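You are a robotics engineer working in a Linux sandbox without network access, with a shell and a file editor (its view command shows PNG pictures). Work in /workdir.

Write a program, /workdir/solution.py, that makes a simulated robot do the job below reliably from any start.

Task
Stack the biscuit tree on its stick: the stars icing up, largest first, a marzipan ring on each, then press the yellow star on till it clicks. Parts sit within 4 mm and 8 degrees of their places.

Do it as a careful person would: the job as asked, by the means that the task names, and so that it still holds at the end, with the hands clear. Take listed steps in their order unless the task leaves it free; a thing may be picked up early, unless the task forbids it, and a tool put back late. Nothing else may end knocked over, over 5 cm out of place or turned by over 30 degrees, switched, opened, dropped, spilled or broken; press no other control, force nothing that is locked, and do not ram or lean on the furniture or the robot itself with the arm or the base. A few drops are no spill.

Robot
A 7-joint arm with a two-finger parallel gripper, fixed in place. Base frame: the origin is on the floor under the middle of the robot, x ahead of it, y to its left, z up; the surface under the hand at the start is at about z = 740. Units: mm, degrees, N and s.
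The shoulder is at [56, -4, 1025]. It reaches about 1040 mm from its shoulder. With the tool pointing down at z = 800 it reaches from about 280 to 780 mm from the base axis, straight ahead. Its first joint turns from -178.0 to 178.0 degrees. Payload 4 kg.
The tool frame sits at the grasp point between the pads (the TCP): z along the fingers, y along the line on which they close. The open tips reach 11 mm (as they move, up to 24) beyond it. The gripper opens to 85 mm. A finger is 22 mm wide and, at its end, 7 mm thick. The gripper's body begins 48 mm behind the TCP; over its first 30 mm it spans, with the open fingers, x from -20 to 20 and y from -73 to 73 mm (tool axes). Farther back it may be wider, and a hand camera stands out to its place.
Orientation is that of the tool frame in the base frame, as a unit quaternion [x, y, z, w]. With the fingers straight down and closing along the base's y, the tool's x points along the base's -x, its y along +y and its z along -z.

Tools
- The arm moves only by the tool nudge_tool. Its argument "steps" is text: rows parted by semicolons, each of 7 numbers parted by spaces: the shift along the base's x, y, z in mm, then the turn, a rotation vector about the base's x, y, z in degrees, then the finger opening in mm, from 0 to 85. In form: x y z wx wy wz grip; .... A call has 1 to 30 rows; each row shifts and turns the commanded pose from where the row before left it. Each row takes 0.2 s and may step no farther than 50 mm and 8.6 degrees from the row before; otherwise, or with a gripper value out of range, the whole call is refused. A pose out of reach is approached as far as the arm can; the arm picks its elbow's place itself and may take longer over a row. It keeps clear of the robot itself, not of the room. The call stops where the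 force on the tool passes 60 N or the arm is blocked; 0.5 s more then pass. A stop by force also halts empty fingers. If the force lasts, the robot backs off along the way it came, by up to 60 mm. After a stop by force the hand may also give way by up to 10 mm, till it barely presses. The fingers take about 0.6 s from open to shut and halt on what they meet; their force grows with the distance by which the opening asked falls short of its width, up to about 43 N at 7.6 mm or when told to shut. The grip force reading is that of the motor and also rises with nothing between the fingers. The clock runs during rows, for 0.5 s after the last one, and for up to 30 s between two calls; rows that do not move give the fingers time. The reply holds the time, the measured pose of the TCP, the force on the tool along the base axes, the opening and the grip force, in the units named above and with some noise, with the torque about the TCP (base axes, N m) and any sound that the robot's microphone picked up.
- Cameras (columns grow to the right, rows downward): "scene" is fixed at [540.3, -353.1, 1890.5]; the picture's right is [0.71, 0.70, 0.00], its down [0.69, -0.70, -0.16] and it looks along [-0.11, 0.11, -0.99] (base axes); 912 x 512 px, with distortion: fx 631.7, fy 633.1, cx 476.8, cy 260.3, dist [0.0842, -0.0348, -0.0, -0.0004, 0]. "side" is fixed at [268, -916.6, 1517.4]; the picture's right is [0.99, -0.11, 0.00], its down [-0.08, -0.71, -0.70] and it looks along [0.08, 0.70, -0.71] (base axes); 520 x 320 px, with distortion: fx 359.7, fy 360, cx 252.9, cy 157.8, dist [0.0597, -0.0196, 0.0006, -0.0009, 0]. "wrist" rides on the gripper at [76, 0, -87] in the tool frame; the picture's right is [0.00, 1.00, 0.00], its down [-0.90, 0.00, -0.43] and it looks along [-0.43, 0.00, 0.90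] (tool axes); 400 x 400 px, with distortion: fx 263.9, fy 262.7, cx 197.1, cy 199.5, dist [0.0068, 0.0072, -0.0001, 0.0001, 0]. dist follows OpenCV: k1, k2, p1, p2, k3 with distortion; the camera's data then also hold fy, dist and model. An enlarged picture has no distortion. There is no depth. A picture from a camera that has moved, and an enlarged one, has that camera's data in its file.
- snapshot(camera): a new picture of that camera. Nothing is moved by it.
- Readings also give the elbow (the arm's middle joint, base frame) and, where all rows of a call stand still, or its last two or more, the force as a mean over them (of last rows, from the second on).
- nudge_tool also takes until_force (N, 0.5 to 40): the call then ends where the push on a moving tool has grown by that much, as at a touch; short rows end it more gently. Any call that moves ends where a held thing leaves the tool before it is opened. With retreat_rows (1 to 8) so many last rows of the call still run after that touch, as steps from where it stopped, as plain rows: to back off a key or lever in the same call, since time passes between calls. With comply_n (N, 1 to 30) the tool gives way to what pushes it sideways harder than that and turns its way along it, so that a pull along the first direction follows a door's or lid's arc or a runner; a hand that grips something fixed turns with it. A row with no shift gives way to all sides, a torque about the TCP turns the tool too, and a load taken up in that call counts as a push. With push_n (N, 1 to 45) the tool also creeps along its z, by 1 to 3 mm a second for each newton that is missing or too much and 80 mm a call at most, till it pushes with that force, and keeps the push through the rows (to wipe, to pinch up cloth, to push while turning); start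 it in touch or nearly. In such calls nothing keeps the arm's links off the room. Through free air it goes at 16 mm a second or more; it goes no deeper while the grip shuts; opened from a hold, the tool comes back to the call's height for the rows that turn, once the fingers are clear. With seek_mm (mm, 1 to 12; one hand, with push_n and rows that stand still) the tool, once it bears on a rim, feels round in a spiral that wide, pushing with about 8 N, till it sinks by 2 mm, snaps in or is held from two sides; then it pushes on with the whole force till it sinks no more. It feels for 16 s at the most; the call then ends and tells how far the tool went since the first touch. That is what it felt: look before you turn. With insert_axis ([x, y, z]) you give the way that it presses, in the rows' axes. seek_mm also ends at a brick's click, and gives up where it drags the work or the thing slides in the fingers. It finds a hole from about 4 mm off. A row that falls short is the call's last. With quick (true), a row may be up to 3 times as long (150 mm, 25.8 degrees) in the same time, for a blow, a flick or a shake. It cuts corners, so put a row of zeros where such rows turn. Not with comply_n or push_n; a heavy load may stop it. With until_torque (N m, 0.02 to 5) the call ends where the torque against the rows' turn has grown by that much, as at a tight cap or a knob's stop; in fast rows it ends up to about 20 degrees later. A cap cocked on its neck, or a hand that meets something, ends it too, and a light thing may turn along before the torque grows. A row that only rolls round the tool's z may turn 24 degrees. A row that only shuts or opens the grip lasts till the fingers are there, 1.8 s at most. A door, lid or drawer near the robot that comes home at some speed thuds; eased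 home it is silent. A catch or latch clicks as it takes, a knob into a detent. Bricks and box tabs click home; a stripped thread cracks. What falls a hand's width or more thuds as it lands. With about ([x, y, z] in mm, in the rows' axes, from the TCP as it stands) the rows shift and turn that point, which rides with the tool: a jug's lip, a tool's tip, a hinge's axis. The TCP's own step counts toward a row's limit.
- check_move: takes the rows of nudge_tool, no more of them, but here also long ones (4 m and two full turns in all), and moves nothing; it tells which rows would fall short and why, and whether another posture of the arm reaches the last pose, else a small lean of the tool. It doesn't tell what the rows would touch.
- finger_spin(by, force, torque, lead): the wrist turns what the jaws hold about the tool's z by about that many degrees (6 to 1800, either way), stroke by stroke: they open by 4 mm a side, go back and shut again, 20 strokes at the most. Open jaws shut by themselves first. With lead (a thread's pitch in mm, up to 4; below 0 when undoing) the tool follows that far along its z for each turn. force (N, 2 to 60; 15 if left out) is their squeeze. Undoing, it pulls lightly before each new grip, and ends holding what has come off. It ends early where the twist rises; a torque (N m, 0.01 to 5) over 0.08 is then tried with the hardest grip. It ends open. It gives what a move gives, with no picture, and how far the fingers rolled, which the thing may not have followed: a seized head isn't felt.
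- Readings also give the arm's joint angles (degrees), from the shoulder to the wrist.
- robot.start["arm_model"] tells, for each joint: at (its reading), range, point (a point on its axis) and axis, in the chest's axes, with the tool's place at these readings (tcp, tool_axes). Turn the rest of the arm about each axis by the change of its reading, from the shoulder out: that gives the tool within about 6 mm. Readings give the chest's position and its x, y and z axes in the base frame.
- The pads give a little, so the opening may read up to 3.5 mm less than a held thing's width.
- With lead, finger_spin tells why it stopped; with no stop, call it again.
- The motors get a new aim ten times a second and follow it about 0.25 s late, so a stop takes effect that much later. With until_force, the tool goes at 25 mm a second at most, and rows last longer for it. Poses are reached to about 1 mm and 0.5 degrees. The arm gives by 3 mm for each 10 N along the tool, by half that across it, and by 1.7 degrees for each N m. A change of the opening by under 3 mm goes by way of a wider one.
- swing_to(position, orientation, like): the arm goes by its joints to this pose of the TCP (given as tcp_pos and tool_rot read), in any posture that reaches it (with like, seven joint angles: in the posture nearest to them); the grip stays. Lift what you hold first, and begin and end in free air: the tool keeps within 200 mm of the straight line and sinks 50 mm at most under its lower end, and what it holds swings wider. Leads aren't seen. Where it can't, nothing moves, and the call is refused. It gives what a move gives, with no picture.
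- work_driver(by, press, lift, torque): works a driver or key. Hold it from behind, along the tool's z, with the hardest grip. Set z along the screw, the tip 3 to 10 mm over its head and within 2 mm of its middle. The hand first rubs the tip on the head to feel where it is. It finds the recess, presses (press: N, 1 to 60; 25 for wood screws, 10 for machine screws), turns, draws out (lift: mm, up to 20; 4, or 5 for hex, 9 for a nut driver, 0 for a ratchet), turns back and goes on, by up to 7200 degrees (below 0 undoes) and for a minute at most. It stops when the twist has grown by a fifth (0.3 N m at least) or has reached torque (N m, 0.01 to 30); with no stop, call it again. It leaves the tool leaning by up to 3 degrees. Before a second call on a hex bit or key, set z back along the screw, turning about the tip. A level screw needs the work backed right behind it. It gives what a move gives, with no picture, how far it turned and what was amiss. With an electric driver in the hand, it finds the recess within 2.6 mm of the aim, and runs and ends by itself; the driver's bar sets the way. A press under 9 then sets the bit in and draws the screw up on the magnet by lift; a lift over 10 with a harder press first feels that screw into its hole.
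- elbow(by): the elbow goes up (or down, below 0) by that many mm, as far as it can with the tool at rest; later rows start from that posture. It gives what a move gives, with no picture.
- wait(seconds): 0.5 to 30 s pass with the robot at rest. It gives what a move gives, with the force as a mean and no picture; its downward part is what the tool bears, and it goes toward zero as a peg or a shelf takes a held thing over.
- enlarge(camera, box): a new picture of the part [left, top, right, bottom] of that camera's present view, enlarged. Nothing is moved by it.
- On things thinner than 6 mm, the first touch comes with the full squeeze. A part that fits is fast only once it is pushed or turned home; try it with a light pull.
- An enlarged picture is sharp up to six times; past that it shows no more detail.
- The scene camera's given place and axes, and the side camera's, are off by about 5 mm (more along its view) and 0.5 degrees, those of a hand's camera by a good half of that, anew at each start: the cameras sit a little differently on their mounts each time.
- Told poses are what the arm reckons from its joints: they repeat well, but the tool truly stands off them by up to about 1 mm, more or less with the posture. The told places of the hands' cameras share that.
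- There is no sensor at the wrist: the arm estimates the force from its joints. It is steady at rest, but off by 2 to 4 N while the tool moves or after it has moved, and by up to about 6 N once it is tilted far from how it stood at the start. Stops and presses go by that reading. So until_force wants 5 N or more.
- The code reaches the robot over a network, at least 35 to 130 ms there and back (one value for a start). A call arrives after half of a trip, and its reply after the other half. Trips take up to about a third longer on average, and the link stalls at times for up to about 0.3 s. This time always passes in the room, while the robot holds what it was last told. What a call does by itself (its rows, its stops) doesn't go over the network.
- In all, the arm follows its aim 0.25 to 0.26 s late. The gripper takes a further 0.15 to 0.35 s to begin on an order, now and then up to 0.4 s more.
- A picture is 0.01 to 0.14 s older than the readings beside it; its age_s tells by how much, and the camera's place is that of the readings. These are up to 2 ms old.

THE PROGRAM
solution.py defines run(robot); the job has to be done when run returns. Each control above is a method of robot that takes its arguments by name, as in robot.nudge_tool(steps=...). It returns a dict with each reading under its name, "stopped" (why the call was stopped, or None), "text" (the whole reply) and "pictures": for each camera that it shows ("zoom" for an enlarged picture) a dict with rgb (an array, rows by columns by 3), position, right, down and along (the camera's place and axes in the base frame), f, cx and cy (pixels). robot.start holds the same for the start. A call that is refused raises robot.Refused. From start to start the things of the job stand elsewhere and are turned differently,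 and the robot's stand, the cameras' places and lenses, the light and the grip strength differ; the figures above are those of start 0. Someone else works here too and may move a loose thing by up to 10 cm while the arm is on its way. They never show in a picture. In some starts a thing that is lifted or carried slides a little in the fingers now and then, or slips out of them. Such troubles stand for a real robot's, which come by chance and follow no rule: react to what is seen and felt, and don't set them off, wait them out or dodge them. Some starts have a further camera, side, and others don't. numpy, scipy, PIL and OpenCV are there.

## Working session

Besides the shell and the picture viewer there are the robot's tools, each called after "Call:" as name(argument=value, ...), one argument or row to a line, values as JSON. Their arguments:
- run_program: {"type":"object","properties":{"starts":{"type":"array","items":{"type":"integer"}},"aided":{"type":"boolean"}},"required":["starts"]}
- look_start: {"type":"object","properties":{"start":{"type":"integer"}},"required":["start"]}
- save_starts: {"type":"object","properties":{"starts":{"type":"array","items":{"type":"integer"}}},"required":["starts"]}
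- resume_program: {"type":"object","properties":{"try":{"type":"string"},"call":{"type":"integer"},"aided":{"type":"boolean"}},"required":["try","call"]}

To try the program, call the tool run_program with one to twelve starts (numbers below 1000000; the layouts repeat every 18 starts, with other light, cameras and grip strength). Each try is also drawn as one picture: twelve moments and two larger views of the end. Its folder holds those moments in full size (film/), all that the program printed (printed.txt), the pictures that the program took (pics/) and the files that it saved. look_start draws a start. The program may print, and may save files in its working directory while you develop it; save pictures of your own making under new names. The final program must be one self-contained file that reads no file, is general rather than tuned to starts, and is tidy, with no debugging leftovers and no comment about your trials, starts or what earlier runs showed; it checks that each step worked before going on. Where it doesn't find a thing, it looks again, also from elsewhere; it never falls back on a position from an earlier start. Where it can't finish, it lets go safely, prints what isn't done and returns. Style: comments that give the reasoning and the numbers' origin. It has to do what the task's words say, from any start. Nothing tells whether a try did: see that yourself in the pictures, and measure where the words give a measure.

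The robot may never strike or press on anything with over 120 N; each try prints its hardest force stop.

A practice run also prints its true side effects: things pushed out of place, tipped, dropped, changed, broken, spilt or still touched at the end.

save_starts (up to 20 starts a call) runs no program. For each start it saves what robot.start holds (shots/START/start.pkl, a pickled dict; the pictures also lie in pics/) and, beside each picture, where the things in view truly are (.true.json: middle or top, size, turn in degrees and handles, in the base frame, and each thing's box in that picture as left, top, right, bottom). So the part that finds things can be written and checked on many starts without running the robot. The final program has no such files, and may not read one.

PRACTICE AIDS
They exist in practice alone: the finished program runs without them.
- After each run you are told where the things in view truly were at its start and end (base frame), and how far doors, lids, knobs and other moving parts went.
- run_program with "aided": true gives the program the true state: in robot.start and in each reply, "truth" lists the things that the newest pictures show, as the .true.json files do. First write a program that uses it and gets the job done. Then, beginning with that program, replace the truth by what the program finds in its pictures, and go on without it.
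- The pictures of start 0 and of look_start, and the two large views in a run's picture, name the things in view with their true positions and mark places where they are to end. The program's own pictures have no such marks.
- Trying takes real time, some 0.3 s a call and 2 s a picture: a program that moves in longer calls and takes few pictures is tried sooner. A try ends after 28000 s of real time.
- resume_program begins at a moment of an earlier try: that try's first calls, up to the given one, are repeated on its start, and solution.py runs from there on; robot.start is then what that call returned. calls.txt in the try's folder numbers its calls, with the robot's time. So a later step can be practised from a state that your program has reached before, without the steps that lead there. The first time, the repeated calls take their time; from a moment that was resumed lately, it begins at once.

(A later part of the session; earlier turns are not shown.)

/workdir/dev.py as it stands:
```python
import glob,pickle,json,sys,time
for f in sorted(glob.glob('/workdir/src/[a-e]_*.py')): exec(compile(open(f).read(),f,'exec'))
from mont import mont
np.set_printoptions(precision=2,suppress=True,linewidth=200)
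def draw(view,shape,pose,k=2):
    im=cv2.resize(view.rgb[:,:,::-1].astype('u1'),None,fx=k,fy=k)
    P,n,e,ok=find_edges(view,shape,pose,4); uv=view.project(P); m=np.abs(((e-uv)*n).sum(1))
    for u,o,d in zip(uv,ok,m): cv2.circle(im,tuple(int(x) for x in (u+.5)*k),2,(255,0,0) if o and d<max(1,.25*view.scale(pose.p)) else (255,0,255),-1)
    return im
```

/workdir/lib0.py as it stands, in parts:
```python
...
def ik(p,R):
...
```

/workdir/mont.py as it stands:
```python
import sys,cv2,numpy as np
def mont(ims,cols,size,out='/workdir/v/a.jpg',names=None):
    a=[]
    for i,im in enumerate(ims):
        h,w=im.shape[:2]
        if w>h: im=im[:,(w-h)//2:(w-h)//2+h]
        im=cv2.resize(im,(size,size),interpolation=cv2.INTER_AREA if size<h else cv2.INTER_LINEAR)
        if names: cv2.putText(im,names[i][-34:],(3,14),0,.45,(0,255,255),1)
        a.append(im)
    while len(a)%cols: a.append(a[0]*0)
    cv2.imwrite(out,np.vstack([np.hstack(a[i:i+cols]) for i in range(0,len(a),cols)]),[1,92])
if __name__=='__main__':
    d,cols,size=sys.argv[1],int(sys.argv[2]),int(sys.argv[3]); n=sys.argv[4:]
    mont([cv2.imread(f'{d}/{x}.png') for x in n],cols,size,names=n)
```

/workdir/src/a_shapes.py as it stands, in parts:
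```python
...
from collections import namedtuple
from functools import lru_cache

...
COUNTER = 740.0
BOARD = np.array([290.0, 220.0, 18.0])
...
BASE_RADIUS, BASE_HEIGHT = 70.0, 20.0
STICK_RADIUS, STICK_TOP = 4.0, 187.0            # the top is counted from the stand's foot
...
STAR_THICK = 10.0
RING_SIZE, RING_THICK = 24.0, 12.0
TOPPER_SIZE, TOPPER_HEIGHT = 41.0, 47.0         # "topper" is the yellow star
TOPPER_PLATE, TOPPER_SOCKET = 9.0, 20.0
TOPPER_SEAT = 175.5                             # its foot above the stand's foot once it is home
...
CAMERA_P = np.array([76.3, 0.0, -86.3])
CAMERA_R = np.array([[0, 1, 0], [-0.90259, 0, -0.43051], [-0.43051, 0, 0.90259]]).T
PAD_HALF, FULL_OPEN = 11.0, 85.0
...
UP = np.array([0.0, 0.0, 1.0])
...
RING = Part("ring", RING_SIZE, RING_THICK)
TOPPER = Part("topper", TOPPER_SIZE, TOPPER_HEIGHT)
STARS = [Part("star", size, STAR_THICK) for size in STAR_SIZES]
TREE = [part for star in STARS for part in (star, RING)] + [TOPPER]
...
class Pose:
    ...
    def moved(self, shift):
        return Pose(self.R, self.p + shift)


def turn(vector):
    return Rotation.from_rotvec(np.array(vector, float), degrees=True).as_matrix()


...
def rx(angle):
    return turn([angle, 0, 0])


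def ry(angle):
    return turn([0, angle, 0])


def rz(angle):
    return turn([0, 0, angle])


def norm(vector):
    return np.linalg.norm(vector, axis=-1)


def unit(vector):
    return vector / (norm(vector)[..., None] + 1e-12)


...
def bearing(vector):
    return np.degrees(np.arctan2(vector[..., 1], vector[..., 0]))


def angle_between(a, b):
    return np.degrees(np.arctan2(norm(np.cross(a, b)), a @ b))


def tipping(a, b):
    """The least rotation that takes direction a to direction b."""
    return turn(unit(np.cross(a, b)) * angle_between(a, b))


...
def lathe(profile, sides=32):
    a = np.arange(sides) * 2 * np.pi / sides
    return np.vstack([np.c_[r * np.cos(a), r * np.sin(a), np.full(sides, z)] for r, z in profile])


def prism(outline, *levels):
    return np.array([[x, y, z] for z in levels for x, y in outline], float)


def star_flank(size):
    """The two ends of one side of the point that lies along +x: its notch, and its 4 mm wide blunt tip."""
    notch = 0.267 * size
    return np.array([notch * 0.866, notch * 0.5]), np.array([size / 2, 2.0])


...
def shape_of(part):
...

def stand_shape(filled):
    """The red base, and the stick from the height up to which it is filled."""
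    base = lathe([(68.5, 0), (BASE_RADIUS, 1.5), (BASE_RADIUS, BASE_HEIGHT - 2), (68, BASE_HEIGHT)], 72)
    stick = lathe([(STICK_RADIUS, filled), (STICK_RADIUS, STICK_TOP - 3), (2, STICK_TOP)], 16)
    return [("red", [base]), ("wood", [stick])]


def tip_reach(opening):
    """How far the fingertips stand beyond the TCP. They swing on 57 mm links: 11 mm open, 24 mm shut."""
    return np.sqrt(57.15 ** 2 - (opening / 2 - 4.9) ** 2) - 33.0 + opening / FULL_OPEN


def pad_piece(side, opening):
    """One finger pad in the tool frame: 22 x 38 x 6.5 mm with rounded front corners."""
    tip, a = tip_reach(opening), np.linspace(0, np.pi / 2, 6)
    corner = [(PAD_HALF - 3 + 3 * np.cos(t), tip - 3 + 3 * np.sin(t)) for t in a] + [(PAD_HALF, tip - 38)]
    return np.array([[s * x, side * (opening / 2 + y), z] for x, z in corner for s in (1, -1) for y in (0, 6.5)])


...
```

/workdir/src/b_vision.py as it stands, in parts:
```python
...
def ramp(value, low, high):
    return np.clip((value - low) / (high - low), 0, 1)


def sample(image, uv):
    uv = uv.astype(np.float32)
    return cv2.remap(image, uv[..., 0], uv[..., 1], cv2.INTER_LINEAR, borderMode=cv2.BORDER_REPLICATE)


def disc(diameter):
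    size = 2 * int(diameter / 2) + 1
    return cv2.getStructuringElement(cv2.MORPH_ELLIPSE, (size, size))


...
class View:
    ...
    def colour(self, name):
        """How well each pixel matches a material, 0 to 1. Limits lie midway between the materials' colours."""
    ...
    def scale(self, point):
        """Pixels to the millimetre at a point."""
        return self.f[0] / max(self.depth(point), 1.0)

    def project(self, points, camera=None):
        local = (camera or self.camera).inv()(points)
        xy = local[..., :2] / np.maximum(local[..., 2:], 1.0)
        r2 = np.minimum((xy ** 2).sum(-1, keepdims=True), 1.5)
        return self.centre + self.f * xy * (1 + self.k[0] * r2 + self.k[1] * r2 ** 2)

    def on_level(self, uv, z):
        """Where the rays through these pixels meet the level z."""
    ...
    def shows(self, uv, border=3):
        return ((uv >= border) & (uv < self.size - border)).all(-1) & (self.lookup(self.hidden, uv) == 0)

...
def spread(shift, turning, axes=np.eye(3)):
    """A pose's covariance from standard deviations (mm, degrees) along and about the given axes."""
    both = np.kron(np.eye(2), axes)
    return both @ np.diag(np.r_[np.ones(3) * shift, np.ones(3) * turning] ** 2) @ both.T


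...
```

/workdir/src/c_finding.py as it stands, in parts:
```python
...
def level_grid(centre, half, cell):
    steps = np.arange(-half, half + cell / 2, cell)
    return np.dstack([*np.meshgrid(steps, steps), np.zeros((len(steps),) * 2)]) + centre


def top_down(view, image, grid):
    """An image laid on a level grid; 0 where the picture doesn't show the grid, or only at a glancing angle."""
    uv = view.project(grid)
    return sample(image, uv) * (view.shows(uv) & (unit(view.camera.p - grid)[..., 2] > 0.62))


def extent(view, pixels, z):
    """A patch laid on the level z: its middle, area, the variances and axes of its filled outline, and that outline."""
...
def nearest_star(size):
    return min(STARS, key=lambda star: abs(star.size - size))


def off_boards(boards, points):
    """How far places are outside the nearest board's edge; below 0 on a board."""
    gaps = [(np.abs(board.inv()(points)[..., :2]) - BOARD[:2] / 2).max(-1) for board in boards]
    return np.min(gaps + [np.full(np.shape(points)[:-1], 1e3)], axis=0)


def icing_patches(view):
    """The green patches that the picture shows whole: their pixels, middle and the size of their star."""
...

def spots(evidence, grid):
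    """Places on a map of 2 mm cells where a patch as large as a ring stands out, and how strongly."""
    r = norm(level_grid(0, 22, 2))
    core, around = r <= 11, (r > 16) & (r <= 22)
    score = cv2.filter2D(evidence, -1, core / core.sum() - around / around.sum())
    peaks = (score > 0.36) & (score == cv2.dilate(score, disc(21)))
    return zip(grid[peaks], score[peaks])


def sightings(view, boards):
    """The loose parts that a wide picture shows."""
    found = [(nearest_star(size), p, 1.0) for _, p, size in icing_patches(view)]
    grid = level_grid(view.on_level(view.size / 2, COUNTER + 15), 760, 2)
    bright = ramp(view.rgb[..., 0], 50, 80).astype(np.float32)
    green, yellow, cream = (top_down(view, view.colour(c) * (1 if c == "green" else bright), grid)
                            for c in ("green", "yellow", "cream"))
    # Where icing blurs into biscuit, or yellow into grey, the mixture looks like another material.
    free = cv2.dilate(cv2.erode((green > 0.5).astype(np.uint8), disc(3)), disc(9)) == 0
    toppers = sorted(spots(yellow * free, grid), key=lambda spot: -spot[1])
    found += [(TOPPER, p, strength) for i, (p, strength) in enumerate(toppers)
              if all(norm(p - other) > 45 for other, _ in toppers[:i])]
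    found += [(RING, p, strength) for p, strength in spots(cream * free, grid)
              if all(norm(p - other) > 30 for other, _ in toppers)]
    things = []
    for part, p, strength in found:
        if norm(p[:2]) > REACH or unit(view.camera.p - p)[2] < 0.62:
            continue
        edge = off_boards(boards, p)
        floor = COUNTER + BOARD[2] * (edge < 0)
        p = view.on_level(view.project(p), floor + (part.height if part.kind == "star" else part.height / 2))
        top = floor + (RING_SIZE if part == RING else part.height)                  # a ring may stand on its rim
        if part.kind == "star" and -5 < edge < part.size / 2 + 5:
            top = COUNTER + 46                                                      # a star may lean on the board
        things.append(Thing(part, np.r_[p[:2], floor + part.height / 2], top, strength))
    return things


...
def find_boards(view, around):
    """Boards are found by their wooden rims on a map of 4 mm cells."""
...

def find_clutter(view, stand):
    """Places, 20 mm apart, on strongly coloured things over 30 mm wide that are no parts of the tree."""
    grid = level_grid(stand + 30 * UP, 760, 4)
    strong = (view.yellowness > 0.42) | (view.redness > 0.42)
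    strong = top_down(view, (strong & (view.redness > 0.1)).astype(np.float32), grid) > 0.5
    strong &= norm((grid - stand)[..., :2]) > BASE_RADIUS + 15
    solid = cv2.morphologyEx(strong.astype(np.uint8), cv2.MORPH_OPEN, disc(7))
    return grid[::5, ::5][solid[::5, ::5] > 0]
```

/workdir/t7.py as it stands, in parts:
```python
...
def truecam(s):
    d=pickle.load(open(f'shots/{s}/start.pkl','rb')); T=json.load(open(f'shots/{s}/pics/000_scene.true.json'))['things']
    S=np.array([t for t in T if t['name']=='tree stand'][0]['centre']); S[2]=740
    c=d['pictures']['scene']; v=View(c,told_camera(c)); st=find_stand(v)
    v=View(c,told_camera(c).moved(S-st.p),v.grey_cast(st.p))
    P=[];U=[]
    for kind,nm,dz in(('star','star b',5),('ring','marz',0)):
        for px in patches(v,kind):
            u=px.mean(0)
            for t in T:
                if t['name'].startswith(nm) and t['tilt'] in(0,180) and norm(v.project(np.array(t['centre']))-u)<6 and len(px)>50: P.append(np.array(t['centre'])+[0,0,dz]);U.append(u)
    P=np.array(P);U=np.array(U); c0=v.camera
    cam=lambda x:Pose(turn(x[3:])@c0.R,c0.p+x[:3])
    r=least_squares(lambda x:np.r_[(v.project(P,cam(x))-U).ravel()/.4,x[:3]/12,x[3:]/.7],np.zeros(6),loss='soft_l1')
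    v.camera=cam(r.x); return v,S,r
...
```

View /workdir/v/a.jpg

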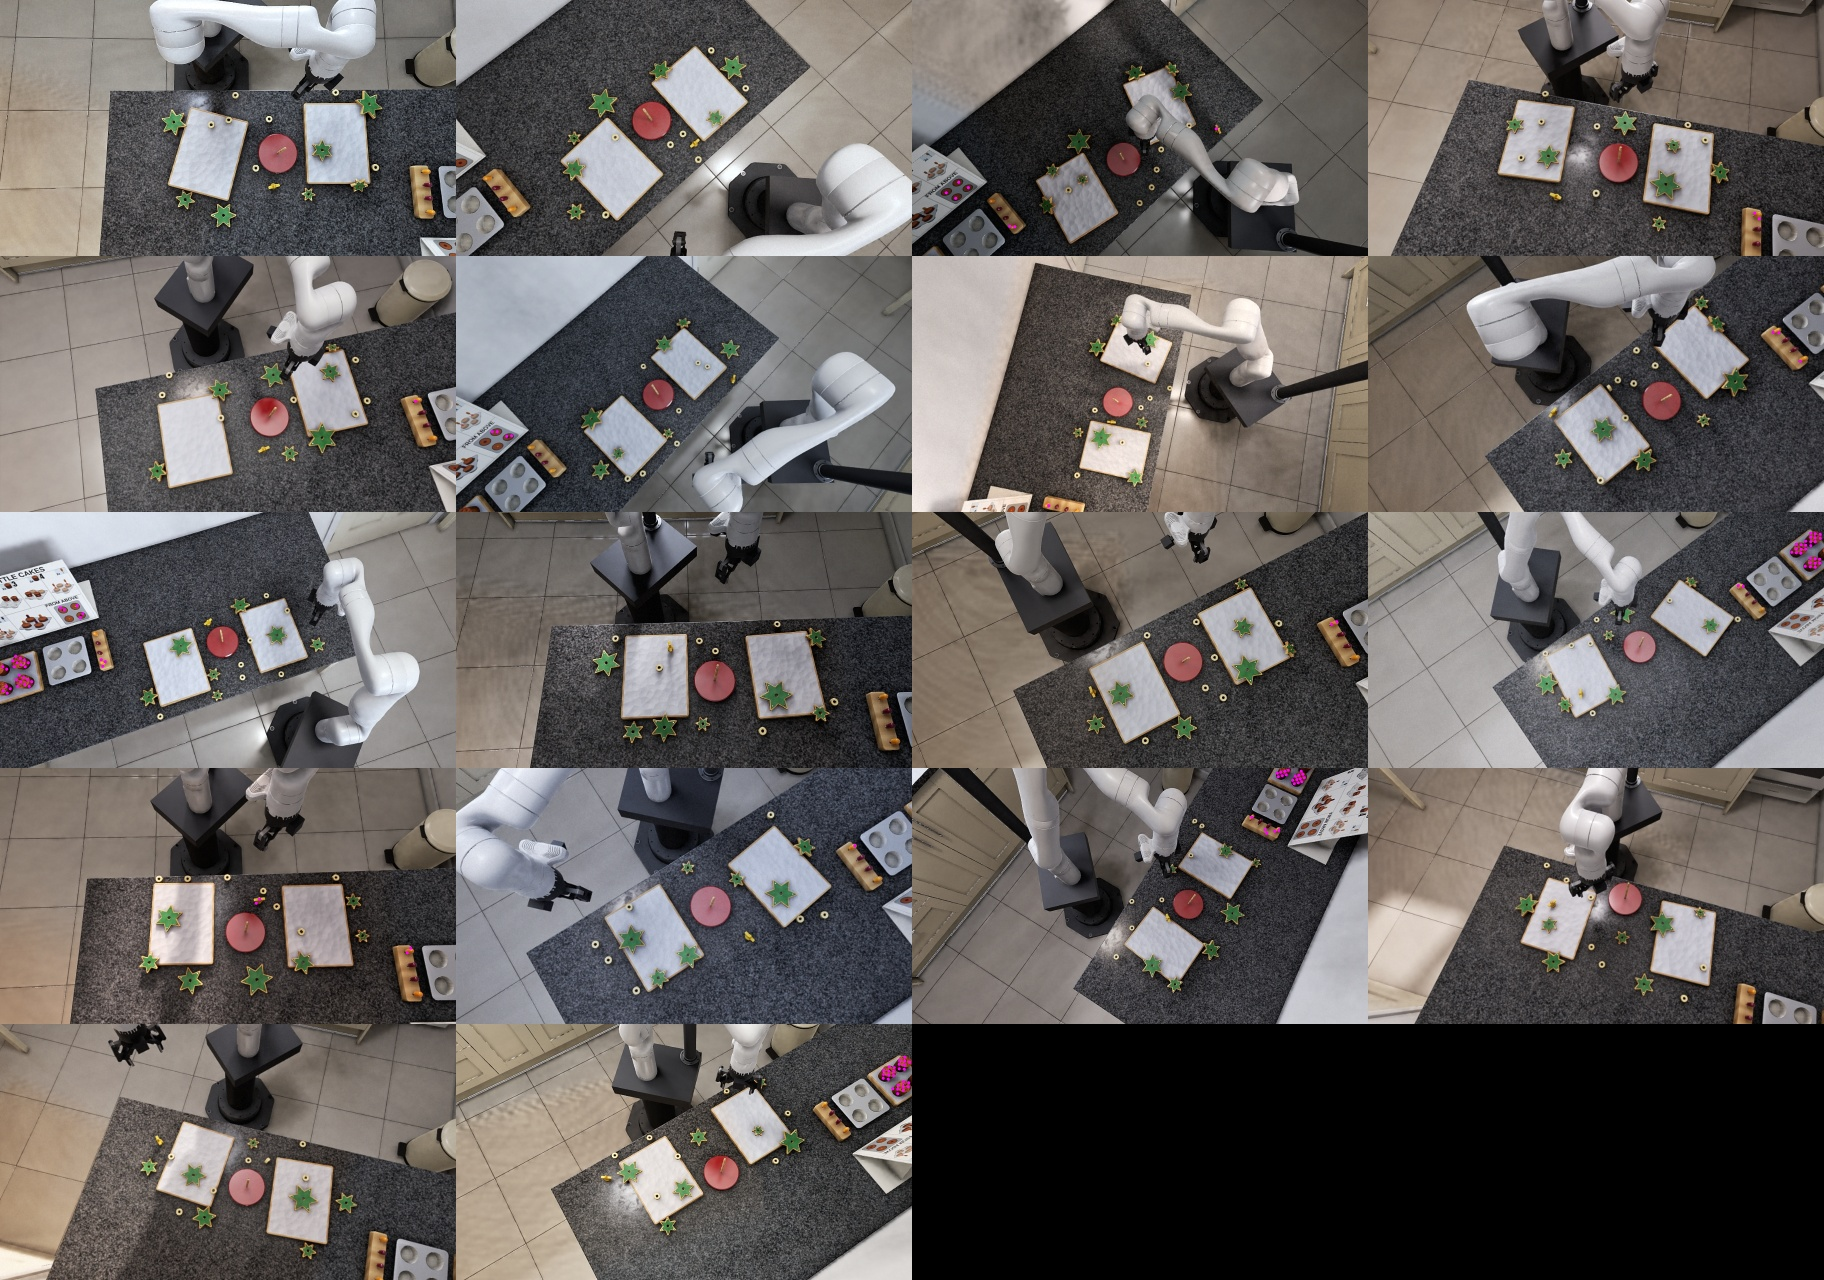

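```bash
cd /workdir && python3 - <<'E'
s=open('src/c_finding.py').read()
s=s.replace("peaks = (score > 0.36)","peaks = (score > least)").replace("def spots(evidence, grid):","def spots(evidence, grid, least):")
s=s.replace("spots(yellow * free, grid)","spots(yellow * free, grid, 0.3)")
s=s.replace('''    found += [(RING, p, strength) for p, strength in spots(cream * free, grid)
              if all(norm(p - other) > 30 for other, _ in toppers)]
''','''    icing = grid[~free][::7]
    for p, strength in spots(cream * free, grid, 0.45):
        if all(norm(p - other) > 30 for other, _ in toppers):
            found.append((RING, p, strength / 2 if (norm(icing - p) < 14).any() else strength))   # or a star's side
''')
i=s.index('def find_clutter')
s=s[:i]+'''def find_clutter(view, stand):
    """Places, 20 mm apart, on warm-coloured things that are larger than any part and smaller than the floor."""
    grid = level_grid(stand + 30 * UP, 760, 4)
    warm = top_down(view, ((view.yellowness + view.redness > 0.42) & (view.redness > 0.08)).astype(np.float32), grid)
    warm = (warm > 0.5) & (norm((grid - stand)[..., :2]) > BASE_RADIUS + 20)
    _, labels, stats, _ = cv2.connectedComponentsWithStats(cv2.morphologyEx(warm.astype(np.uint8), cv2.MORPH_OPEN, disc(7)))
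    area = stats[:, cv2.CC_STAT_AREA][labels[::5, ::5]] * 16
    return grid[::5, ::5][(area > 2500) & (area < 20000)]


# ---------------------------------------------------------------------------------------------- measuring a part
def lowest(part, pose):
    return min(pose(piece)[:, 2].min() for _, pieces in shape_of(part) for piece in pieces)


def resting(view, part, R, p, floor):
    """The pose, seen in the same direction as p, in which a part that is turned by R rests on a level."""
    return Pose(R, view.on_level(view.project(p), floor - lowest(part, Pose(R))))


def star_guesses(view, p, boards):
    """The star nearest to p. Its icing's foreshortening gives its slant, but not which end is up."""
    for pixels, middle, size in sorted(icing_patches(view), key=lambda patch: norm(patch[1] - p))[:1]:
        part = nearest_star(size)
        sight = unit(view.camera.p - middle)
        across = tipping(UP, sight)
        outline_seen = ((extent(view, pixels, middle[2])[4] - middle) @ across)[:, :2]
        m = cv2.moments(outline_seen.astype(np.float32))
        variances, axes = np.linalg.eigh([[m["mu20"], m["mu11"]], [m["mu11"], m["mu02"]]])
        slant = np.degrees(np.arccos(np.sqrt(variances[0] / variances[1])))
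        normals = [turn(across[:, :2] @ axes[:, 1] * angle) @ sight for angle in (slant, -slant)]
        for normal in [UP] + normals:
            plane = tipping(UP, normal)
            x, y = np.linalg.solve((across.T @ plane)[:2, :2], outline_seen.T)
            R = plane @ rz(np.degrees(np.angle(((x + 1j * y) ** 6).sum())) / 6)
            floor = COUNTER + BOARD[2] * (off_boards(boards, middle) < 0)
            yield part, resting(view, part, R, middle - normal * STAR_THICK / 2, floor)


def guesses(view, thing, boards):
    """The ways in which a thing may be lying, as (part, pose)."""
    part, floor = thing.part, COUNTER + BOARD[2] * (off_boards(boards, thing.p) < 0)
    if part.kind == "star":
        return [list(star_guesses(view, thing.p, boards))]
    if part == RING:
        usual, other = [np.eye(3)], [rz(yaw) @ rx(90) for yaw in range(0, 180, 20)]
        other += [rz(yaw) @ rx(45) for yaw in range(0, 360, 45)]
    else:
        usual, other = [rz(yaw) for yaw in range(0, 180, 20)], [rz(yaw) @ rx(98) for yaw in range(0, 360, 20)]
    return [[(part, resting(view, part, R, thing.p, floor)) for R in group] for group in (usual, other)]


def measure(view, thing, boards):
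    """Which part a thing is and how it lies, from an enlarged picture: (part, Fit), or None if nothing fits."""
    best = None
    for group in guesses(view, thing, boards):
        for part, guess in group:
            slant, height = (8, 5) if part.kind == "star" else (1 if guess.R[2, 2] > 0.99 else 6, 2)
            found = fit(view, shape_of(part), guess, spread([15, 15, height], [slant, slant, 15]), 18)
            if found.match > (best[1].match if best else 0.5):
                best = part, found
        if best and best[1].match > 0.75:
            break
    return best
'''
open('src/c_finding.py','w').write(s)

s=open('src/a_shapes.py').read()
i=s.index('def stand_shape'); j=s.index('def tip_reach')
s=s[:i]+'''def stick_shape(length):
    """So much of the stick's upper end, from its tip."""
    return [("wood", [lathe([(STICK_RADIUS, -length), (STICK_RADIUS, -3), (2, 0)], 24)])]


'''+s[j:]
i=s.index('def pad_piece')
s=s[:i]+'''def block(xs, ys, *levels):
    return prism([(x, y) for x in xs for y in ys], *levels)


def pad_pieces(opening):
    """The finger pads in the tool frame, each 22 x 38 x 7 mm."""
    tip, half = tip_reach(opening), opening / 2
    return [block((PAD_HALF, -PAD_HALF), (s * half, s * (half + 7)), tip, tip - 38) for s in (1, -1)]


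def finger_pieces(opening):
    """What hides things from the hand camera: the pads, the fingers behind them and the palm."""
    tip, half = tip_reach(opening), opening / 2
    pieces = pad_pieces(opening) + [block((20, -20), (45, -45), -48, -60)]
    for s in (1, -1):
        pieces += [block((8, -8), (s * (half + 6), s * (half + 13)), tip - 8, tip - 38),
                   np.vstack([block((18, -18), (s * half, s * (half + 28)), tip - 38),
                              block((20, -20), (s * (half / 2 + 3), s * (half + 36)), -60)])]
    return pieces


def body_pieces():
    """The rest of the hand: knuckles, the box on its back, the two cameras and the wrist."""
    camera = [[x, y, z] for x, z in ((64, -95), (76, -116), (98, -104), (87, -83)) for y in (21, -21)]
    return [block((20, -20), (68, -68), -55, -100), block((-55, 32), (17, -17), -81, -119), np.array(camera, float),
            block((30, 79), (45, -45), -141, -163), lathe([(38, -100), (48, -170), (48, -350)], 8)]
'''
open('src/a_shapes.py','w').write(s)
E
cat > src/d_planning.py <<'E'


# ---------------------------------------------------------------------------------------------- the arm
# From the arm's model. With its third joint at 0 the elbow is up and the other six follow from the pose.
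SHOULDER = np.array([60.0, 0.0, 1024.8])
UPPER_ARM, FOREARM, HAND = 420.8, 314.3, 309.5
# The joints' ranges, less what keeps the arm off itself and out of its stretched-out postures.
JOINT_LOW = np.array([-165, -6, -1, 15, -125, 10, -171])
JOINT_HIGH = np.array([165, 110, 1, 133, 125, 112, 171])


def joints_for(tool):
    wrist = tool.p - HAND * tool.R[:, 2] - SHOULDER
    span = np.clip(norm(wrist), UPPER_ARM - FOREARM + 1, UPPER_ARM + FOREARM - 0.01)
    elbow = np.degrees(np.arccos((span ** 2 - UPPER_ARM ** 2 - FOREARM ** 2) / (2 * UPPER_ARM * FOREARM)))
    shoulder = angle_between(UP, wrist) - np.degrees(np.arcsin(FOREARM * np.sin(np.radians(elbow)) / span))
    rest = (rz(bearing(wrist)) @ ry(shoulder + elbow)).T @ tool.R
    return np.array([bearing(wrist), shoulder, 0, elbow, -bearing(rest[:, 2]), angle_between(UP, rest[:, 2]),
                     bearing(rest[2])])


def tool_at(q):
    upper = rz(q[0]) @ ry(q[1])
    fore = upper @ ry(q[3])
    R = fore @ rz(-q[4]) @ ry(q[5]) @ rz(180 - q[6])
    return Pose(R, SHOULDER + UPPER_ARM * upper[:, 2] + FOREARM * fore[:, 2] + HAND * R[:, 2])


def strain(*tools):
    """A cost that is 0 for easy postures, 3 at the edge of a joint's range, and endless beyond it."""
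    q = np.array([joints_for(tool) for tool in tools])
    slack = np.delete(np.minimum(q - JOINT_LOW, JOINT_HIGH - q).min(0), 2)
    return np.inf if slack.min() < 0 or np.ptp(q[:, 6]) > 120 else 3 * np.exp(-slack / 8).sum()


def travel(q, other):
    return np.abs(q - other).max() / 180


def leaning(azimuth, lean):
    """The fingers point down and, by the lean, towards the azimuth. A positive lean lowers the camera."""
    return rz(azimuth) @ ry(180 - lean)


def looking_at(point, R, distance):
    return Pose(R, point - R @ (CAMERA_P + distance * CAMERA_R[:, 2]))


def filled(pieces, spacing):
    """The corners of convex pieces, and points about so far apart along all lines between them."""
    lines = [np.linspace(a, b, int(norm(b - a) / spacing) + 2) for piece in pieces for a, b in combinations(piece, 2)]
    points = np.vstack(pieces + lines)
    return np.vstack(pieces + [points[np.unique(np.round(points / spacing), axis=0, return_index=True)[1]]])


@lru_cache(None)
def hand_points(opening):
    """Points on the hand in the tool frame, and the gap that each is to keep to what lies under it."""
    groups = filled(pad_pieces(opening), 6), filled(finger_pieces(opening)[2:], 9), filled(body_pieces(), 16)
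    return np.vstack(groups), np.repeat([0.0, 3.0, 8.0], [len(group) for group in groups])


# ---------------------------------------------------------------------------------------------- the room
class Room:
    """What is known to be on the counter. Nothing overhangs, so it is a height for every place."""

    def __init__(self):
        self.tip = None                          # the stick's
        self.boards, self.things, self.clutter = [], [], np.zeros((0, 3))
        self.stacked = 0

    def stand(self):
        return self.tip - STICK_TOP * UP

    def bare(self):
        """How much of the stick is still free."""
        return STICK_TOP - BASE_HEIGHT - sum(part.height for part in TREE[:min(self.stacked, len(TREE) - 1)])

    def seat(self, part):
        """Where the middle of the next part is to be."""
        return self.tip + UP * (part.height / 2 - (STICK_TOP - TOPPER_SEAT if part == TOPPER else self.bare()))

    def posts(self, without):
        """Upright cylinders as x, y, radius and top. Clutter is taken to be as tall as a candle."""
        posts = [[*self.tip[:2], BASE_RADIUS, COUNTER + BASE_HEIGHT], [*self.tip[:2], 2 * STICK_RADIUS, self.tip[2]]]
        top = COUNTER + BASE_HEIGHT
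        for part in TREE[:self.stacked]:
            top += part.height
            posts.append([*self.tip[:2], part.size / 2, top])
        posts += [[*thing.p[:2], thing.part.size / 2, thing.top] for thing in self.things
                  if thing is not without and thing.strength > 0.55]
        return np.array(posts + [[*p[:2], 18, COUNTER + 100] for p in self.clutter])

    def overlaps(self, points, margins, without=None, tree=True):
        """For each margin, how far the points are under the top of anything that is within it sideways."""
        posts = self.posts(without)[0 if tree else 2 + self.stacked:]
        middle = points[:, :2].mean(0)
        posts = posts[norm(posts[:, :2] - middle) - posts[:, 2] < norm(points[:, :2] - middle).max() + max(margins)]
        gaps = np.c_[norm(points[:, None, :2] - posts[:, :2]) - posts[:, 2], off_boards(self.boards, points)]
        under = np.r_[posts[:, 3], COUNTER + BOARD[2]] - points[:, 2:]
        return np.array([under[gaps < margin].max(initial=COUNTER - points[:, 2].min()) for margin in margins])

    def risk(self, tool, opening, without=None, tree=True):
        """A cost for coming near to anything: over 30 where the hand may touch, 0 with 20 mm to spare."""
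        local, gap = hand_points(round(opening))
        points = tool(local) - gap[:, None] * UP
        points = points[points[:, 2] < max(self.tip[2], points[:, 2].min()) + 1]
        return ramp(self.overlaps(points, (-4, 0, 2.5, 5, 10, 20), without, tree), 0.3, 3) @ [60, 40, 20, 4, 1.5, 0.5]

    def route(self, start, goal, opening, held=np.zeros((0, 3))):
        """Poses from start to goal. The joints turn evenly, and the hand rises to pass everything by 30 mm."""
        q, to = joints_for(start), joints_for(goal)
        count = 4 + int(max(norm(goal.p - start.p) / 20, np.abs(to - q).max() / 5))
        path = [start] + [tool_at(q + (to - q) * share) for share in np.linspace(0, 1, count)[1:-1]] + [goal]
        points = np.vstack([hand_points(round(opening))[0], held])
        lift = np.array([max(0, self.overlaps(tool(points), [30])[0] + 14) for tool in path])
        lift = (lift - 12 * np.maximum(np.abs(np.subtract.outer(range(count), range(count))) - 1, 0)).max(1)
        return [tool.moved(rise * UP) for tool, rise in zip(path, lift)] + [goal]

    def note(self, view):
        """Bring the list of things up to date with a wide picture."""
        for seen in sightings(view, self.boards):
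            tree = view.project(self.tip - np.linspace(0, STICK_TOP, 20)[:, None] * UP)
            if self.stacked and norm(tree - view.project(seen.p))[int(self.bare() / 10):].min() < 32 * view.scale(self.tip):
                continue
            same = [thing for thing in self.things
                    if thing.part.kind == seen.part.kind and norm(thing.p[:2] - seen.p[:2]) < 10 + seen.part.size / 2]
            if not same:
                self.things.append(seen)
                continue
            thing = min(same, key=lambda thing: norm(thing.p - seen.p))
            if not thing.checked or norm(thing.p[:2] - seen.p[:2]) > 12:
                thing.part, thing.p, thing.top, thing.checked = seen.part, seen.p, seen.top, False
                thing.strength = max(thing.strength, seen.strength)
        self.things = [thing for thing in self.things if not is_gone(view, thing)]


def is_gone(view, thing):
    """Whether a picture shows a thing's place from above, with next to nothing of its colour there."""
    grid = level_grid(thing.p, 20, 2)
    uv = view.project(grid)
    if not view.shows(uv).all() or unit(view.camera.p - thing.p)[2] < 0.75:
        return False
    return sample(view.colour(shape_of(thing.part)[0][0]), uv).sum() * 4 < 60


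# ---------------------------------------------------------------------------------------------- grasps
Grasp = namedtuple("Grasp", "hold width cost")   # hold: the tool's pose in the part's frame
FINGER_ROOM = 11.0                               # the fingers come and go so much wider than the part


def grasp_at(corner, azimuth, lean, width, cost):
    """The grasp that has the pads' corners on the camera's side at this point of the part."""
    R = leaning(azimuth, lean)
    return Grasp(Pose(R, np.array(corner) - R @ [PAD_HALF, 0, tip_reach(width)]), width, cost)


def star_grasps(size):
    notch, tip = star_flank(size)
    shoulder = rz(30)[:2, :2] @ tip
    flare = 30 + bearing(tip - notch)
    for lean in (15, 20, 25, 30, 35, 40):
        # Over two neighbouring points, turned so that one pad lies flat on a flank: that keeps a large star level.
        # The pads stay back from the next points, which stand square to them.
        front = min(2 * PAD_HALF * np.cos(np.radians(lean)), 9 / np.tan(np.radians(lean)))
        back = max(2.0, front + 0.12 * size + 6.5 - shoulder[0])
        for azimuth in (flare + 1.5, -flare - 1.5):
            corner = [-shoulder[0], 0, -4] - rz(azimuth)[:, 0] * back
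            yield grasp_at(corner, azimuth, lean, 2 * shoulder[1] * np.cos(np.radians(flare)),
                           abs(lean - 20) / 8 + (back - 2) / 2 + (size < 70))
        # A small star fits between the fingers from point to point, and so hangs by its middle.
        if size + FINGER_ROOM < FULL_OPEN:
            yield grasp_at([0, -3, -4], 90, lean, size, abs(lean - 25) / 20)


@lru_cache(None)
def grasps_of(part):
    """The ways to hold a part, and the turns that map the part onto itself."""
    if part.kind == "star":
        return list(star_grasps(part.size)), [rz(60 * i) for i in range(6)]
    if part == RING:
        # Pads that stay back from the middle hold less of the ring, but reach one that stands on its rim.
        grasps = [grasp_at([-back, 0, depth], 0, lean, RING_SIZE, abs(lean - 30) / 15 + back)
                  for lean in (10, 25, 30, 34, 38, 42, 46) for back, depth in ((0, -4.8), (5, -7))]
        return grasps, [rx(flip) @ rz(yaw) for flip in (0, 180) for yaw in range(0, 360, 6)]
    # The yellow star is held by its faces, above the socket, or else from one side point to the other.
    grasps = [grasp_at(leaning(0, lean)[:, 0] * PAD_HALF + UP * (abs(lean) / 6 - 5), 0, lean, TOPPER_PLATE,
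                       abs(lean - 15) / 15) for lean in (-15, 0, 15, 25, 35)]
    return grasps + [grasp_at([0, -11, -8.3], 90, 45, TOPPER_SIZE, 6)], [rz(0), rz(180)]


def stick_room(hold, width, length):
    """The gap between the hand and a stick that reaches so far up through the held part's middle."""
    points = hold(hand_points(round(width))[0])
    return norm(points[points[:, 2] < length + 4, :2]).min(initial=50) - STICK_RADIUS


def can_seat(room, part, hold, width):
    """Whether a part that is held like this can go down the stick, to within 5 mm of its seat."""
    return (part == TOPPER or stick_room(hold, width, room.bare() - part.height / 2) > 3) \
        and overhang(part, hold, width) < 5


def overhang(part, hold, width):
    """How far the hand reaches below a part that it holds level."""
    points, gap = hand_points(round(width))
    return max(0.0, -part.height / 2 - (hold(points)[:, 2] - gap).min())


def placings(hold, low, high):
    """The ways to lower a part, held level, from high to low: (cost, yaw, joint angles at the top)."""
    options = []
    for yaw in range(0, 360, 15):
        tools = [Pose(rz(yaw), p) @ hold for p in (low, high)]
        options.append((strain(*tools), yaw, joints_for(tools[1])))
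    return [option for option in options if option[0] < np.inf]


def approach(tool):
    """The way from a grasp straight up, as far as the pads allow without rubbing."""
    return unit(UP - tool.R[:, 1] * tool.R[2, 1])


def plan_grasp(room, thing, pose):
    """The best Grasp for a part that lies in this pose, and the pose turned to suit it; None without any."""
    part, options = thing.part, []
    grasps, symmetries = grasps_of(part)
    for grasp in grasps:
        ways = placings(grasp.hold, room.seat(part), room.tip + 50 * UP)
        # A hold that won't do for the stick still serves to lay the part where it is easier to take.
        detour = 0 if ways and can_seat(room, part, grasp.hold, grasp.width) else 25
        if part != TOPPER and not detour:
            detour = max(0, 7 - stick_room(grasp.hold, grasp.width, room.bare()))
        for symmetry in symmetries:
            turned = pose @ Pose(symmetry)
            tool = turned @ grasp.hold
            if tool.R[2, 2] < -0.55:
                q = joints_for(tool)
                onward = min((cost + travel(q, to) for cost, _, to in ways), default=0)
                cost = grasp.cost + detour + onward + strain(tool, tool.moved(110 * UP)) + 4 * abs(tool.R[2, 1])
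                options.append((cost, grasp, turned))
    best, least = None, 70
    for cost, grasp, turned in sorted(options, key=lambda option: option[0]):
        if cost >= least:
            break
        cost += room.risk(turned @ grasp.hold, grasp.width + FINGER_ROOM, thing)
        if cost < least:
            best, least = (grasp._replace(cost=cost), turned), cost
    return best
E
sed -i 's/^from functools import lru_cache/from functools import lru_cache\nfrom itertools import combinations/' src/a_shapes.py
python3 - <<'E'
s=open('/workdir/src/a_shapes.py').read()
s=s.replace('''    return Rotation.from_rotvec(np.array(vector, float), degrees=True).as_matrix()''','''    return cv2.Rodrigues(np.radians(np.array(vector, float)))[0]''')
open('/workdir/src/a_shapes.py','w').write(s)
E
cat > t10.py <<'E'
from dev import *
import lib0
from t7 import truecam
t=Pose(leaning(50,30),[600,-100,800]); print(joints_for(t),np.array(lib0.ik(t.p,t.R)),tool_at(joints_for(t)).p,len(hand_points(35)[0]))
for L in (151,129,107,85,63): print(L,[round(stick_room(g.hold,24,L),1) for g in grasps_of(RING)[0][::2]])
for k,p in enumerate(STARS): print(p.size,[round(stick_room(g.hold,g.width,162-22*k)) for g in grasps_of(p)[0]])
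for s in range(18):
    v,S,_=truecam(s); room=Room(); room.tip=S+[0,0,187]; room.boards=find_boards(v,S); room.clutter=find_clutter(v,S); room.note(v)
    T=json.load(open(f'shots/{s}/pics/000_scene.true.json'))['things']; o=[]; t0=time.time()
    for t in T:
        k={'ma':'ring','st':'star','su':'topper'}.get(t['name'][:2])
        m=[x for x in room.things if x.part.kind==k and norm(x.p[:2]-t['centre'][:2])<25]
        if not m: continue
        th=m[0]; R=rz(t['yaw']); P=np.array(t['centre']); room.stacked=14 if k=='topper' else 1
        if k=='star':
            th.part=nearest_star(t['size'][0]); room.stacked=TREE.index(th.part)
            if t['tilt']>2:
                g=np.array([off_boards(room.boards,P+d)-off_boards(room.boards,P) for d in np.eye(3)]); R=turn(unit(np.cross(UP,g))*t['tilt'])@R
        if k=='ring' and 20<t['tilt']<160: R=R@rx(90)
        r=plan_grasp(room,th,Pose(R,P))
        if r is None or r[0].cost>5: o.append(f"{k}{th.part.size:.0f} r{norm(P[:2]):.0f} t{t['tilt']}:{r and round(r[0].cost)}")
    print(s,len(room.clutter),round(time.time()-t0),*o)
E
python3 t10.py
```

```text
[-26.39  45.78   0.    96.98 -48.47  40.47 -64.96] [-26.39  45.78   0.    96.98 -48.47  40.47 -64.96] [ 600. -100.  800.] 1164
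151 [np.float64(-1.3), np.float64(0.7), np.float64(0.8), np.float64(2.9), np.float64(8.0), np.float64(8.0), np.float64(8.0)]
129 [np.float64(-1.3), np.float64(0.7), np.float64(3.3), np.float64(2.9), np.float64(8.0), np.float64(8.0), np.float64(8.0)]
107 [np.float64(-1.3), np.float64(0.7), np.float64(6.0), np.float64(8.0), np.float64(8.0), np.float64(8.0), np.float64(8.0)]
85 [np.float64(-1.3), np.float64(0.7), np.float64(6.0), np.float64(8.0), np.float64(8.0), np.float64(8.0), np.float64(8.0)]
63 [np.float64(6.8), np.float64(6.6), np.float64(7.0), np.float64(8.0), np.float64(8.0), np.float64(8.0), np.float64(8.0)]
108 [8, 6, 18, 16, 28, 26, 32, 32, 33, 33, 33, 33]
98 [4, 2, 15, 12, 24, 22, 27, 27, 28, 28, 29, 29]
88 [1, -3, 12, 8, 21, 18, 22, 22, 23, 23, 24, 24]
78 [18, 18, 18, 18, 17, 17, 18, 18, 18, 18, 19, 19]
68 [16, 16, 6, 16, 16, 1, 15, 15, 1, 13, 13, 6, 14, 14, 11, 15, 15, 17]
58 [13, 13, 22, 13, 13, 24, 13, 13, 23, 11, 11, 23, 10, 10, 23, 10, 10, 25]
48 [11, 11, 20, 11, 11, 20, 10, 10, 20, 8, 8, 20, 7, 7, 20, 7, 7, 20]Traceback (most recent call last):
  File "/workdir/t10.py", line 8, in <module>
    v,S,_=truecam(s); room=Room(); room.tip=S+[0,0,187]; room.boards=find_boards(v,S); room.clutter=find_clutter(v,S); room.note(v)
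          ~~~~~~~^^^
  File "/workdir/t7.py", line 7, in truecam
    v=View(c,told_camera(c).moved(S-st.p),v.grey_cast(st.p))
                                    ^^^^
AttributeError: 'numpy.ndarray' object has no attribute 'p'
```

```bash
cd /workdir && sed -i 's/st\.p/st/g' t7.py && python3 t10.py | tail -18
```

```text
[-26.39  45.78   0.    96.98 -48.47  40.47 -64.96] [-26.39  45.78   0.    96.98 -48.47  40.47 -64.96] [ 600. -100.  800.] 1164
151 [np.float64(-1.3), np.float64(0.7), np.float64(0.8), np.float64(2.9), np.float64(8.0), np.float64(8.0), np.float64(8.0)]
129 [np.float64(-1.3), np.float64(0.7), np.float64(3.3), np.float64(2.9), np.float64(8.0), np.float64(8.0), np.float64(8.0)]
107 [np.float64(-1.3), np.float64(0.7), np.float64(6.0), np.float64(8.0), np.float64(8.0), np.float64(8.0), np.float64(8.0)]
85 [np.float64(-1.3), np.float64(0.7), np.float64(6.0), np.float64(8.0), np.float64(8.0), np.float64(8.0), np.float64(8.0)]
63 [np.float64(6.8), np.float64(6.6), np.float64(7.0), np.float64(8.0), np.float64(8.0), np.float64(8.0), np.float64(8.0)]
108 [8, 6, 18, 16, 28, 26, 32, 32, 33, 33, 33, 33]
98 [4, 2, 15, 12, 24, 22, 27, 27, 28, 28, 29, 29]
88 [1, -3, 12, 8, 21, 18, 22, 22, 23, 23, 24, 24]
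78 [18, 18, 18, 18, 17, 17, 18, 18, 18, 18, 19, 19]
68 [16, 16, 6, 16, 16, 1, 15, 15, 1, 13, 13, 6, 14, 14, 11, 15, 15, 17]
58 [13, 13, 22, 13, 13, 24, 13, 13, 23, 11, 11, 23, 10, 10, 23, 10, 10, 25]
48 [11, 11, 20, 11, 11, 20, 10, 10, 20, 8, 8, 20, 7, 7, 20, 7, 7, 20]Traceback (most recent call last):
  File "/workdir/t10.py", line 8, in <module>
    v,S,_=truecam(s); room=Room(); room.tip=S+[0,0,187]; room.boards=find_boards(v,S); room.clutter=find_clutter(v,S); room.note(v)
          ~~~~~~~^^^
  File "/workdir/t7.py", line 10, in truecam
    for px in patches(v,kind):
              ^^^^^^^
NameError: name 'patches' is not defined
```

```bash
cd /workdir && python3 - <<'E'
s=open('t7.py').read()
s=s.replace("""        for px in patches(v,kind):
            u=px.mean(0)
""","""        for th in [x for x in sightings(v,[]) if x.part.kind==kind]:
            u=v.project(th.p+[0,0,dz])
""").replace(" and len(px)>50","")
open('t7.py','w').write(s)
s=open('t10.py').read().split('\n'); del s[3:6]; open('t10.py','w').write('\n'.join(s))
E
python3 t10.py 2>&1 | tail -18
```

```text
0 30 8 star68 r692 t0:7 star58 r860 t40:None
1 26 8 ring24 r723 t0:15
2 27 7 star78 r903 t30:None
3 24 7
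4 29 8 ring24 r614 t0:16
5 29 7 star48 r592 t26:6
6 22 7 topper41 r701 t0:None
7 32 7 ring24 r406 t90:56 star58 r706 t0:5
8 50 7
9 29 7
10 34 8 ring24 r604 t0:10 ring24 r701 t0:12 star58 r943 t32:None
11 47 8 ring24 r987 t0:10 ring24 r642 t0:18 ring24 r323 t0:7
12 30 7 star88 r721 t0:10
13 29 8 ring24 r712 t0:30
14 49 8 star48 r956 t0:None
15 21 8 ring24 r430 t0:12
16 18 7 ring24 r566 t90:68
17 52 7
```

```bash
cd /workdir && python3 - <<'E'
s=open('src/d_planning.py').read()
i=s.index('def grasp_at'); j=s.index('def stick_room')
s=s[:i]+'''def grasp_at(corner, azimuth, lean, width, cost):
    """The grasp that has the pads' lowest corners on either side of this point of the part."""
    R = leaning(azimuth, lean)
    return Grasp(Pose(R, np.array(corner) - R @ [np.sign(lean) * PAD_HALF, 0, tip_reach(width)]), width, cost)


def star_grasps(size):
    notch, tip = star_flank(size)
    shoulder = rz(30)[:2, :2] @ tip
    flare = 30 + bearing(tip - notch)
    for lean in (-55, -45, -30, -15, 15, 20, 25, 30, 35, 40, 45, 55, 65, 75):
        # Over two neighbouring points, turned so that one pad lies flat on a flank: that keeps a large star level.
        # The pads cover both points' shoulders, and stay back from the next points, which stand square to them.
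        slope = np.radians(lean % 90)
        front = min(2 * PAD_HALF * np.cos(slope), 9 / np.tan(slope))
        best = np.interp(lean % 90, [25, 45, 65], [2, -3, -9])
        back = max(best, front + 0.12 * size + 6.5 - shoulder[0])
        for azimuth in (flare + 1.5, -flare - 1.5):
            corner = [-shoulder[0], 0, -4] - rz(azimuth)[:, 0] * back
            yield grasp_at(corner, azimuth, lean, 2 * shoulder[1] * np.cos(np.radians(flare)),
                           min(abs(lean - 20) / 8, 3) + (back - best) / 2 + (size < 70))
        # A small star fits between the fingers from point to point, and so hangs by its middle.
        if size + FINGER_ROOM < FULL_OPEN:
            yield grasp_at([0, (lean % 90 - 45) / 8, -4], 90, lean, size, abs(lean - 25) / 25)


def ring_grasps():
    for lean in (-90, -75, -60, -50, -30, 10, 20, 30, 34, 38, 42, 46, 60, 75):
        ahead = np.sign(lean) * np.interp(abs(lean), [10, 38, 60, 90], [-5, 0, -0.5, 8])
        yield grasp_at([ahead, 0, -4.8], 0, lean, RING_SIZE, abs(lean - 28) / 25)
    # Pads that stay back from the middle hold less of the ring, but reach one that stands on its rim.
    yield grasp_at([-5, 0, -7], 0, 46, RING_SIZE, 5)


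def topper_grasps():
    """By its faces, above the socket, or else from one side point to the other."""
    for lean in (-40, -20, 0, 15, 25, 40):
        corner = [np.interp(lean, [-40, -15, 0, 15, 40], [3, 9, 0, -9, -3]), 0, -6]
        yield grasp_at(corner, 0, lean, TOPPER_PLATE, abs(lean - 15) / 25)
    for lean in (-75, -60, -45, -20, 0, 20, 45, 60):
        R = leaning(90, lean)
        yield Grasp(Pose(R, 7.3 * UP - R @ [0, 0, tip_reach(TOPPER_SIZE) - 7]), TOPPER_SIZE, 6)


@lru_cache(None)
def grasps_of(part):
    """The ways to hold a part, and the turns that map the part onto itself."""
    if part.kind == "star":
        return list(star_grasps(part.size)), [rz(60 * i) for i in range(6)]
    if part == RING:
        return list(ring_grasps()), [rx(flip) @ rz(yaw) for flip in (0, 180) for yaw in range(0, 360, 6)]
    return list(topper_grasps()), [rz(0), rz(180)]


'''+s[j:]
s=s.replace('''    """How far the hand reaches below a part that it holds level."""
    points, gap = hand_points(round(width))
    return max(0.0, -part.height / 2 - (hold(points)[:, 2] - gap).min())
''','''    """How far the fingers reach below a part that they hold level."""
    return max(0.0, -part.height / 2 - hold(np.vstack(pad_pieces(width)))[:, 2].min())
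''')
s=s.replace("        ways = placings(grasp.hold, room.seat(part), room.tip + 50 * UP)\n","        ways = placings(room, grasp.hold, grasp.width, room.seat(part), room.tip + 50 * UP)\n")
s=s.replace('''def placings(hold, low, high):''','''def placings(room, hold, width, low, high):''')
s=s.replace('''        options.append((strain(*tools), yaw, joints_for(tools[1])))
    return [option for option in options if option[0] < np.inf]''','''        cost = strain(*tools)
        if cost < np.inf:
            options.append((cost + room.risk(tools[0], width + FINGER_ROOM, tree=False), yaw, joints_for(tools[1])))
    return [option for option in options if option[0] < 20]''')
open('src/d_planning.py','w').write(s)
s=open('t10.py').read()
s=s.replace("        if k=='ring' and 20<t['tilt']<160: R=R@rx(90)\n","        if k=='ring' and 20<t['tilt']<160: R=R@rx(90); room.stacked=13\n")
s=s.replace("{r and round(r[0].cost)}","{r and (round(r[0].cost),round(angle_between(-UP,r[0].hold.R[:,2])*-np.sign(r[0].hold.R[2,0])),round(r[0].width))}").replace("for s in range(18):","for s in (0,2,5,6,7,10,11,13,14,16):")
open('t10.py','w').write(s)
E
python3 t10.py 2>&1 | tail -18
```

```text
0 30 11 star68 r692 t0:(6, -15, 68)
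2 27 9 star78 r903 t30:(5, 65, 42)
5 29 10 star48 r592 t26:(7, 35, 27)
6 22 9 topper41 r701 t0:(7, 0, 41)
7 32 11 star58 r706 t0:(5, -15, 32)
10 34 11 ring24 r604 t0:(6, 10, 24) ring24 r701 t0:(6, 10, 24) star58 r943 t32:(10, 65, 32) star48 r761 t0:(6, 35, 27)
11 47 12 ring24 r987 t0:(9, 42, 24) ring24 r642 t0:(12, 10, 24) ring24 r323 t0:(7, 38, 24)
13 29 12 ring24 r712 t0:(13, 10, 24)
14 49 11 star48 r956 t0:(6, -45, 48)
16 18 9
```

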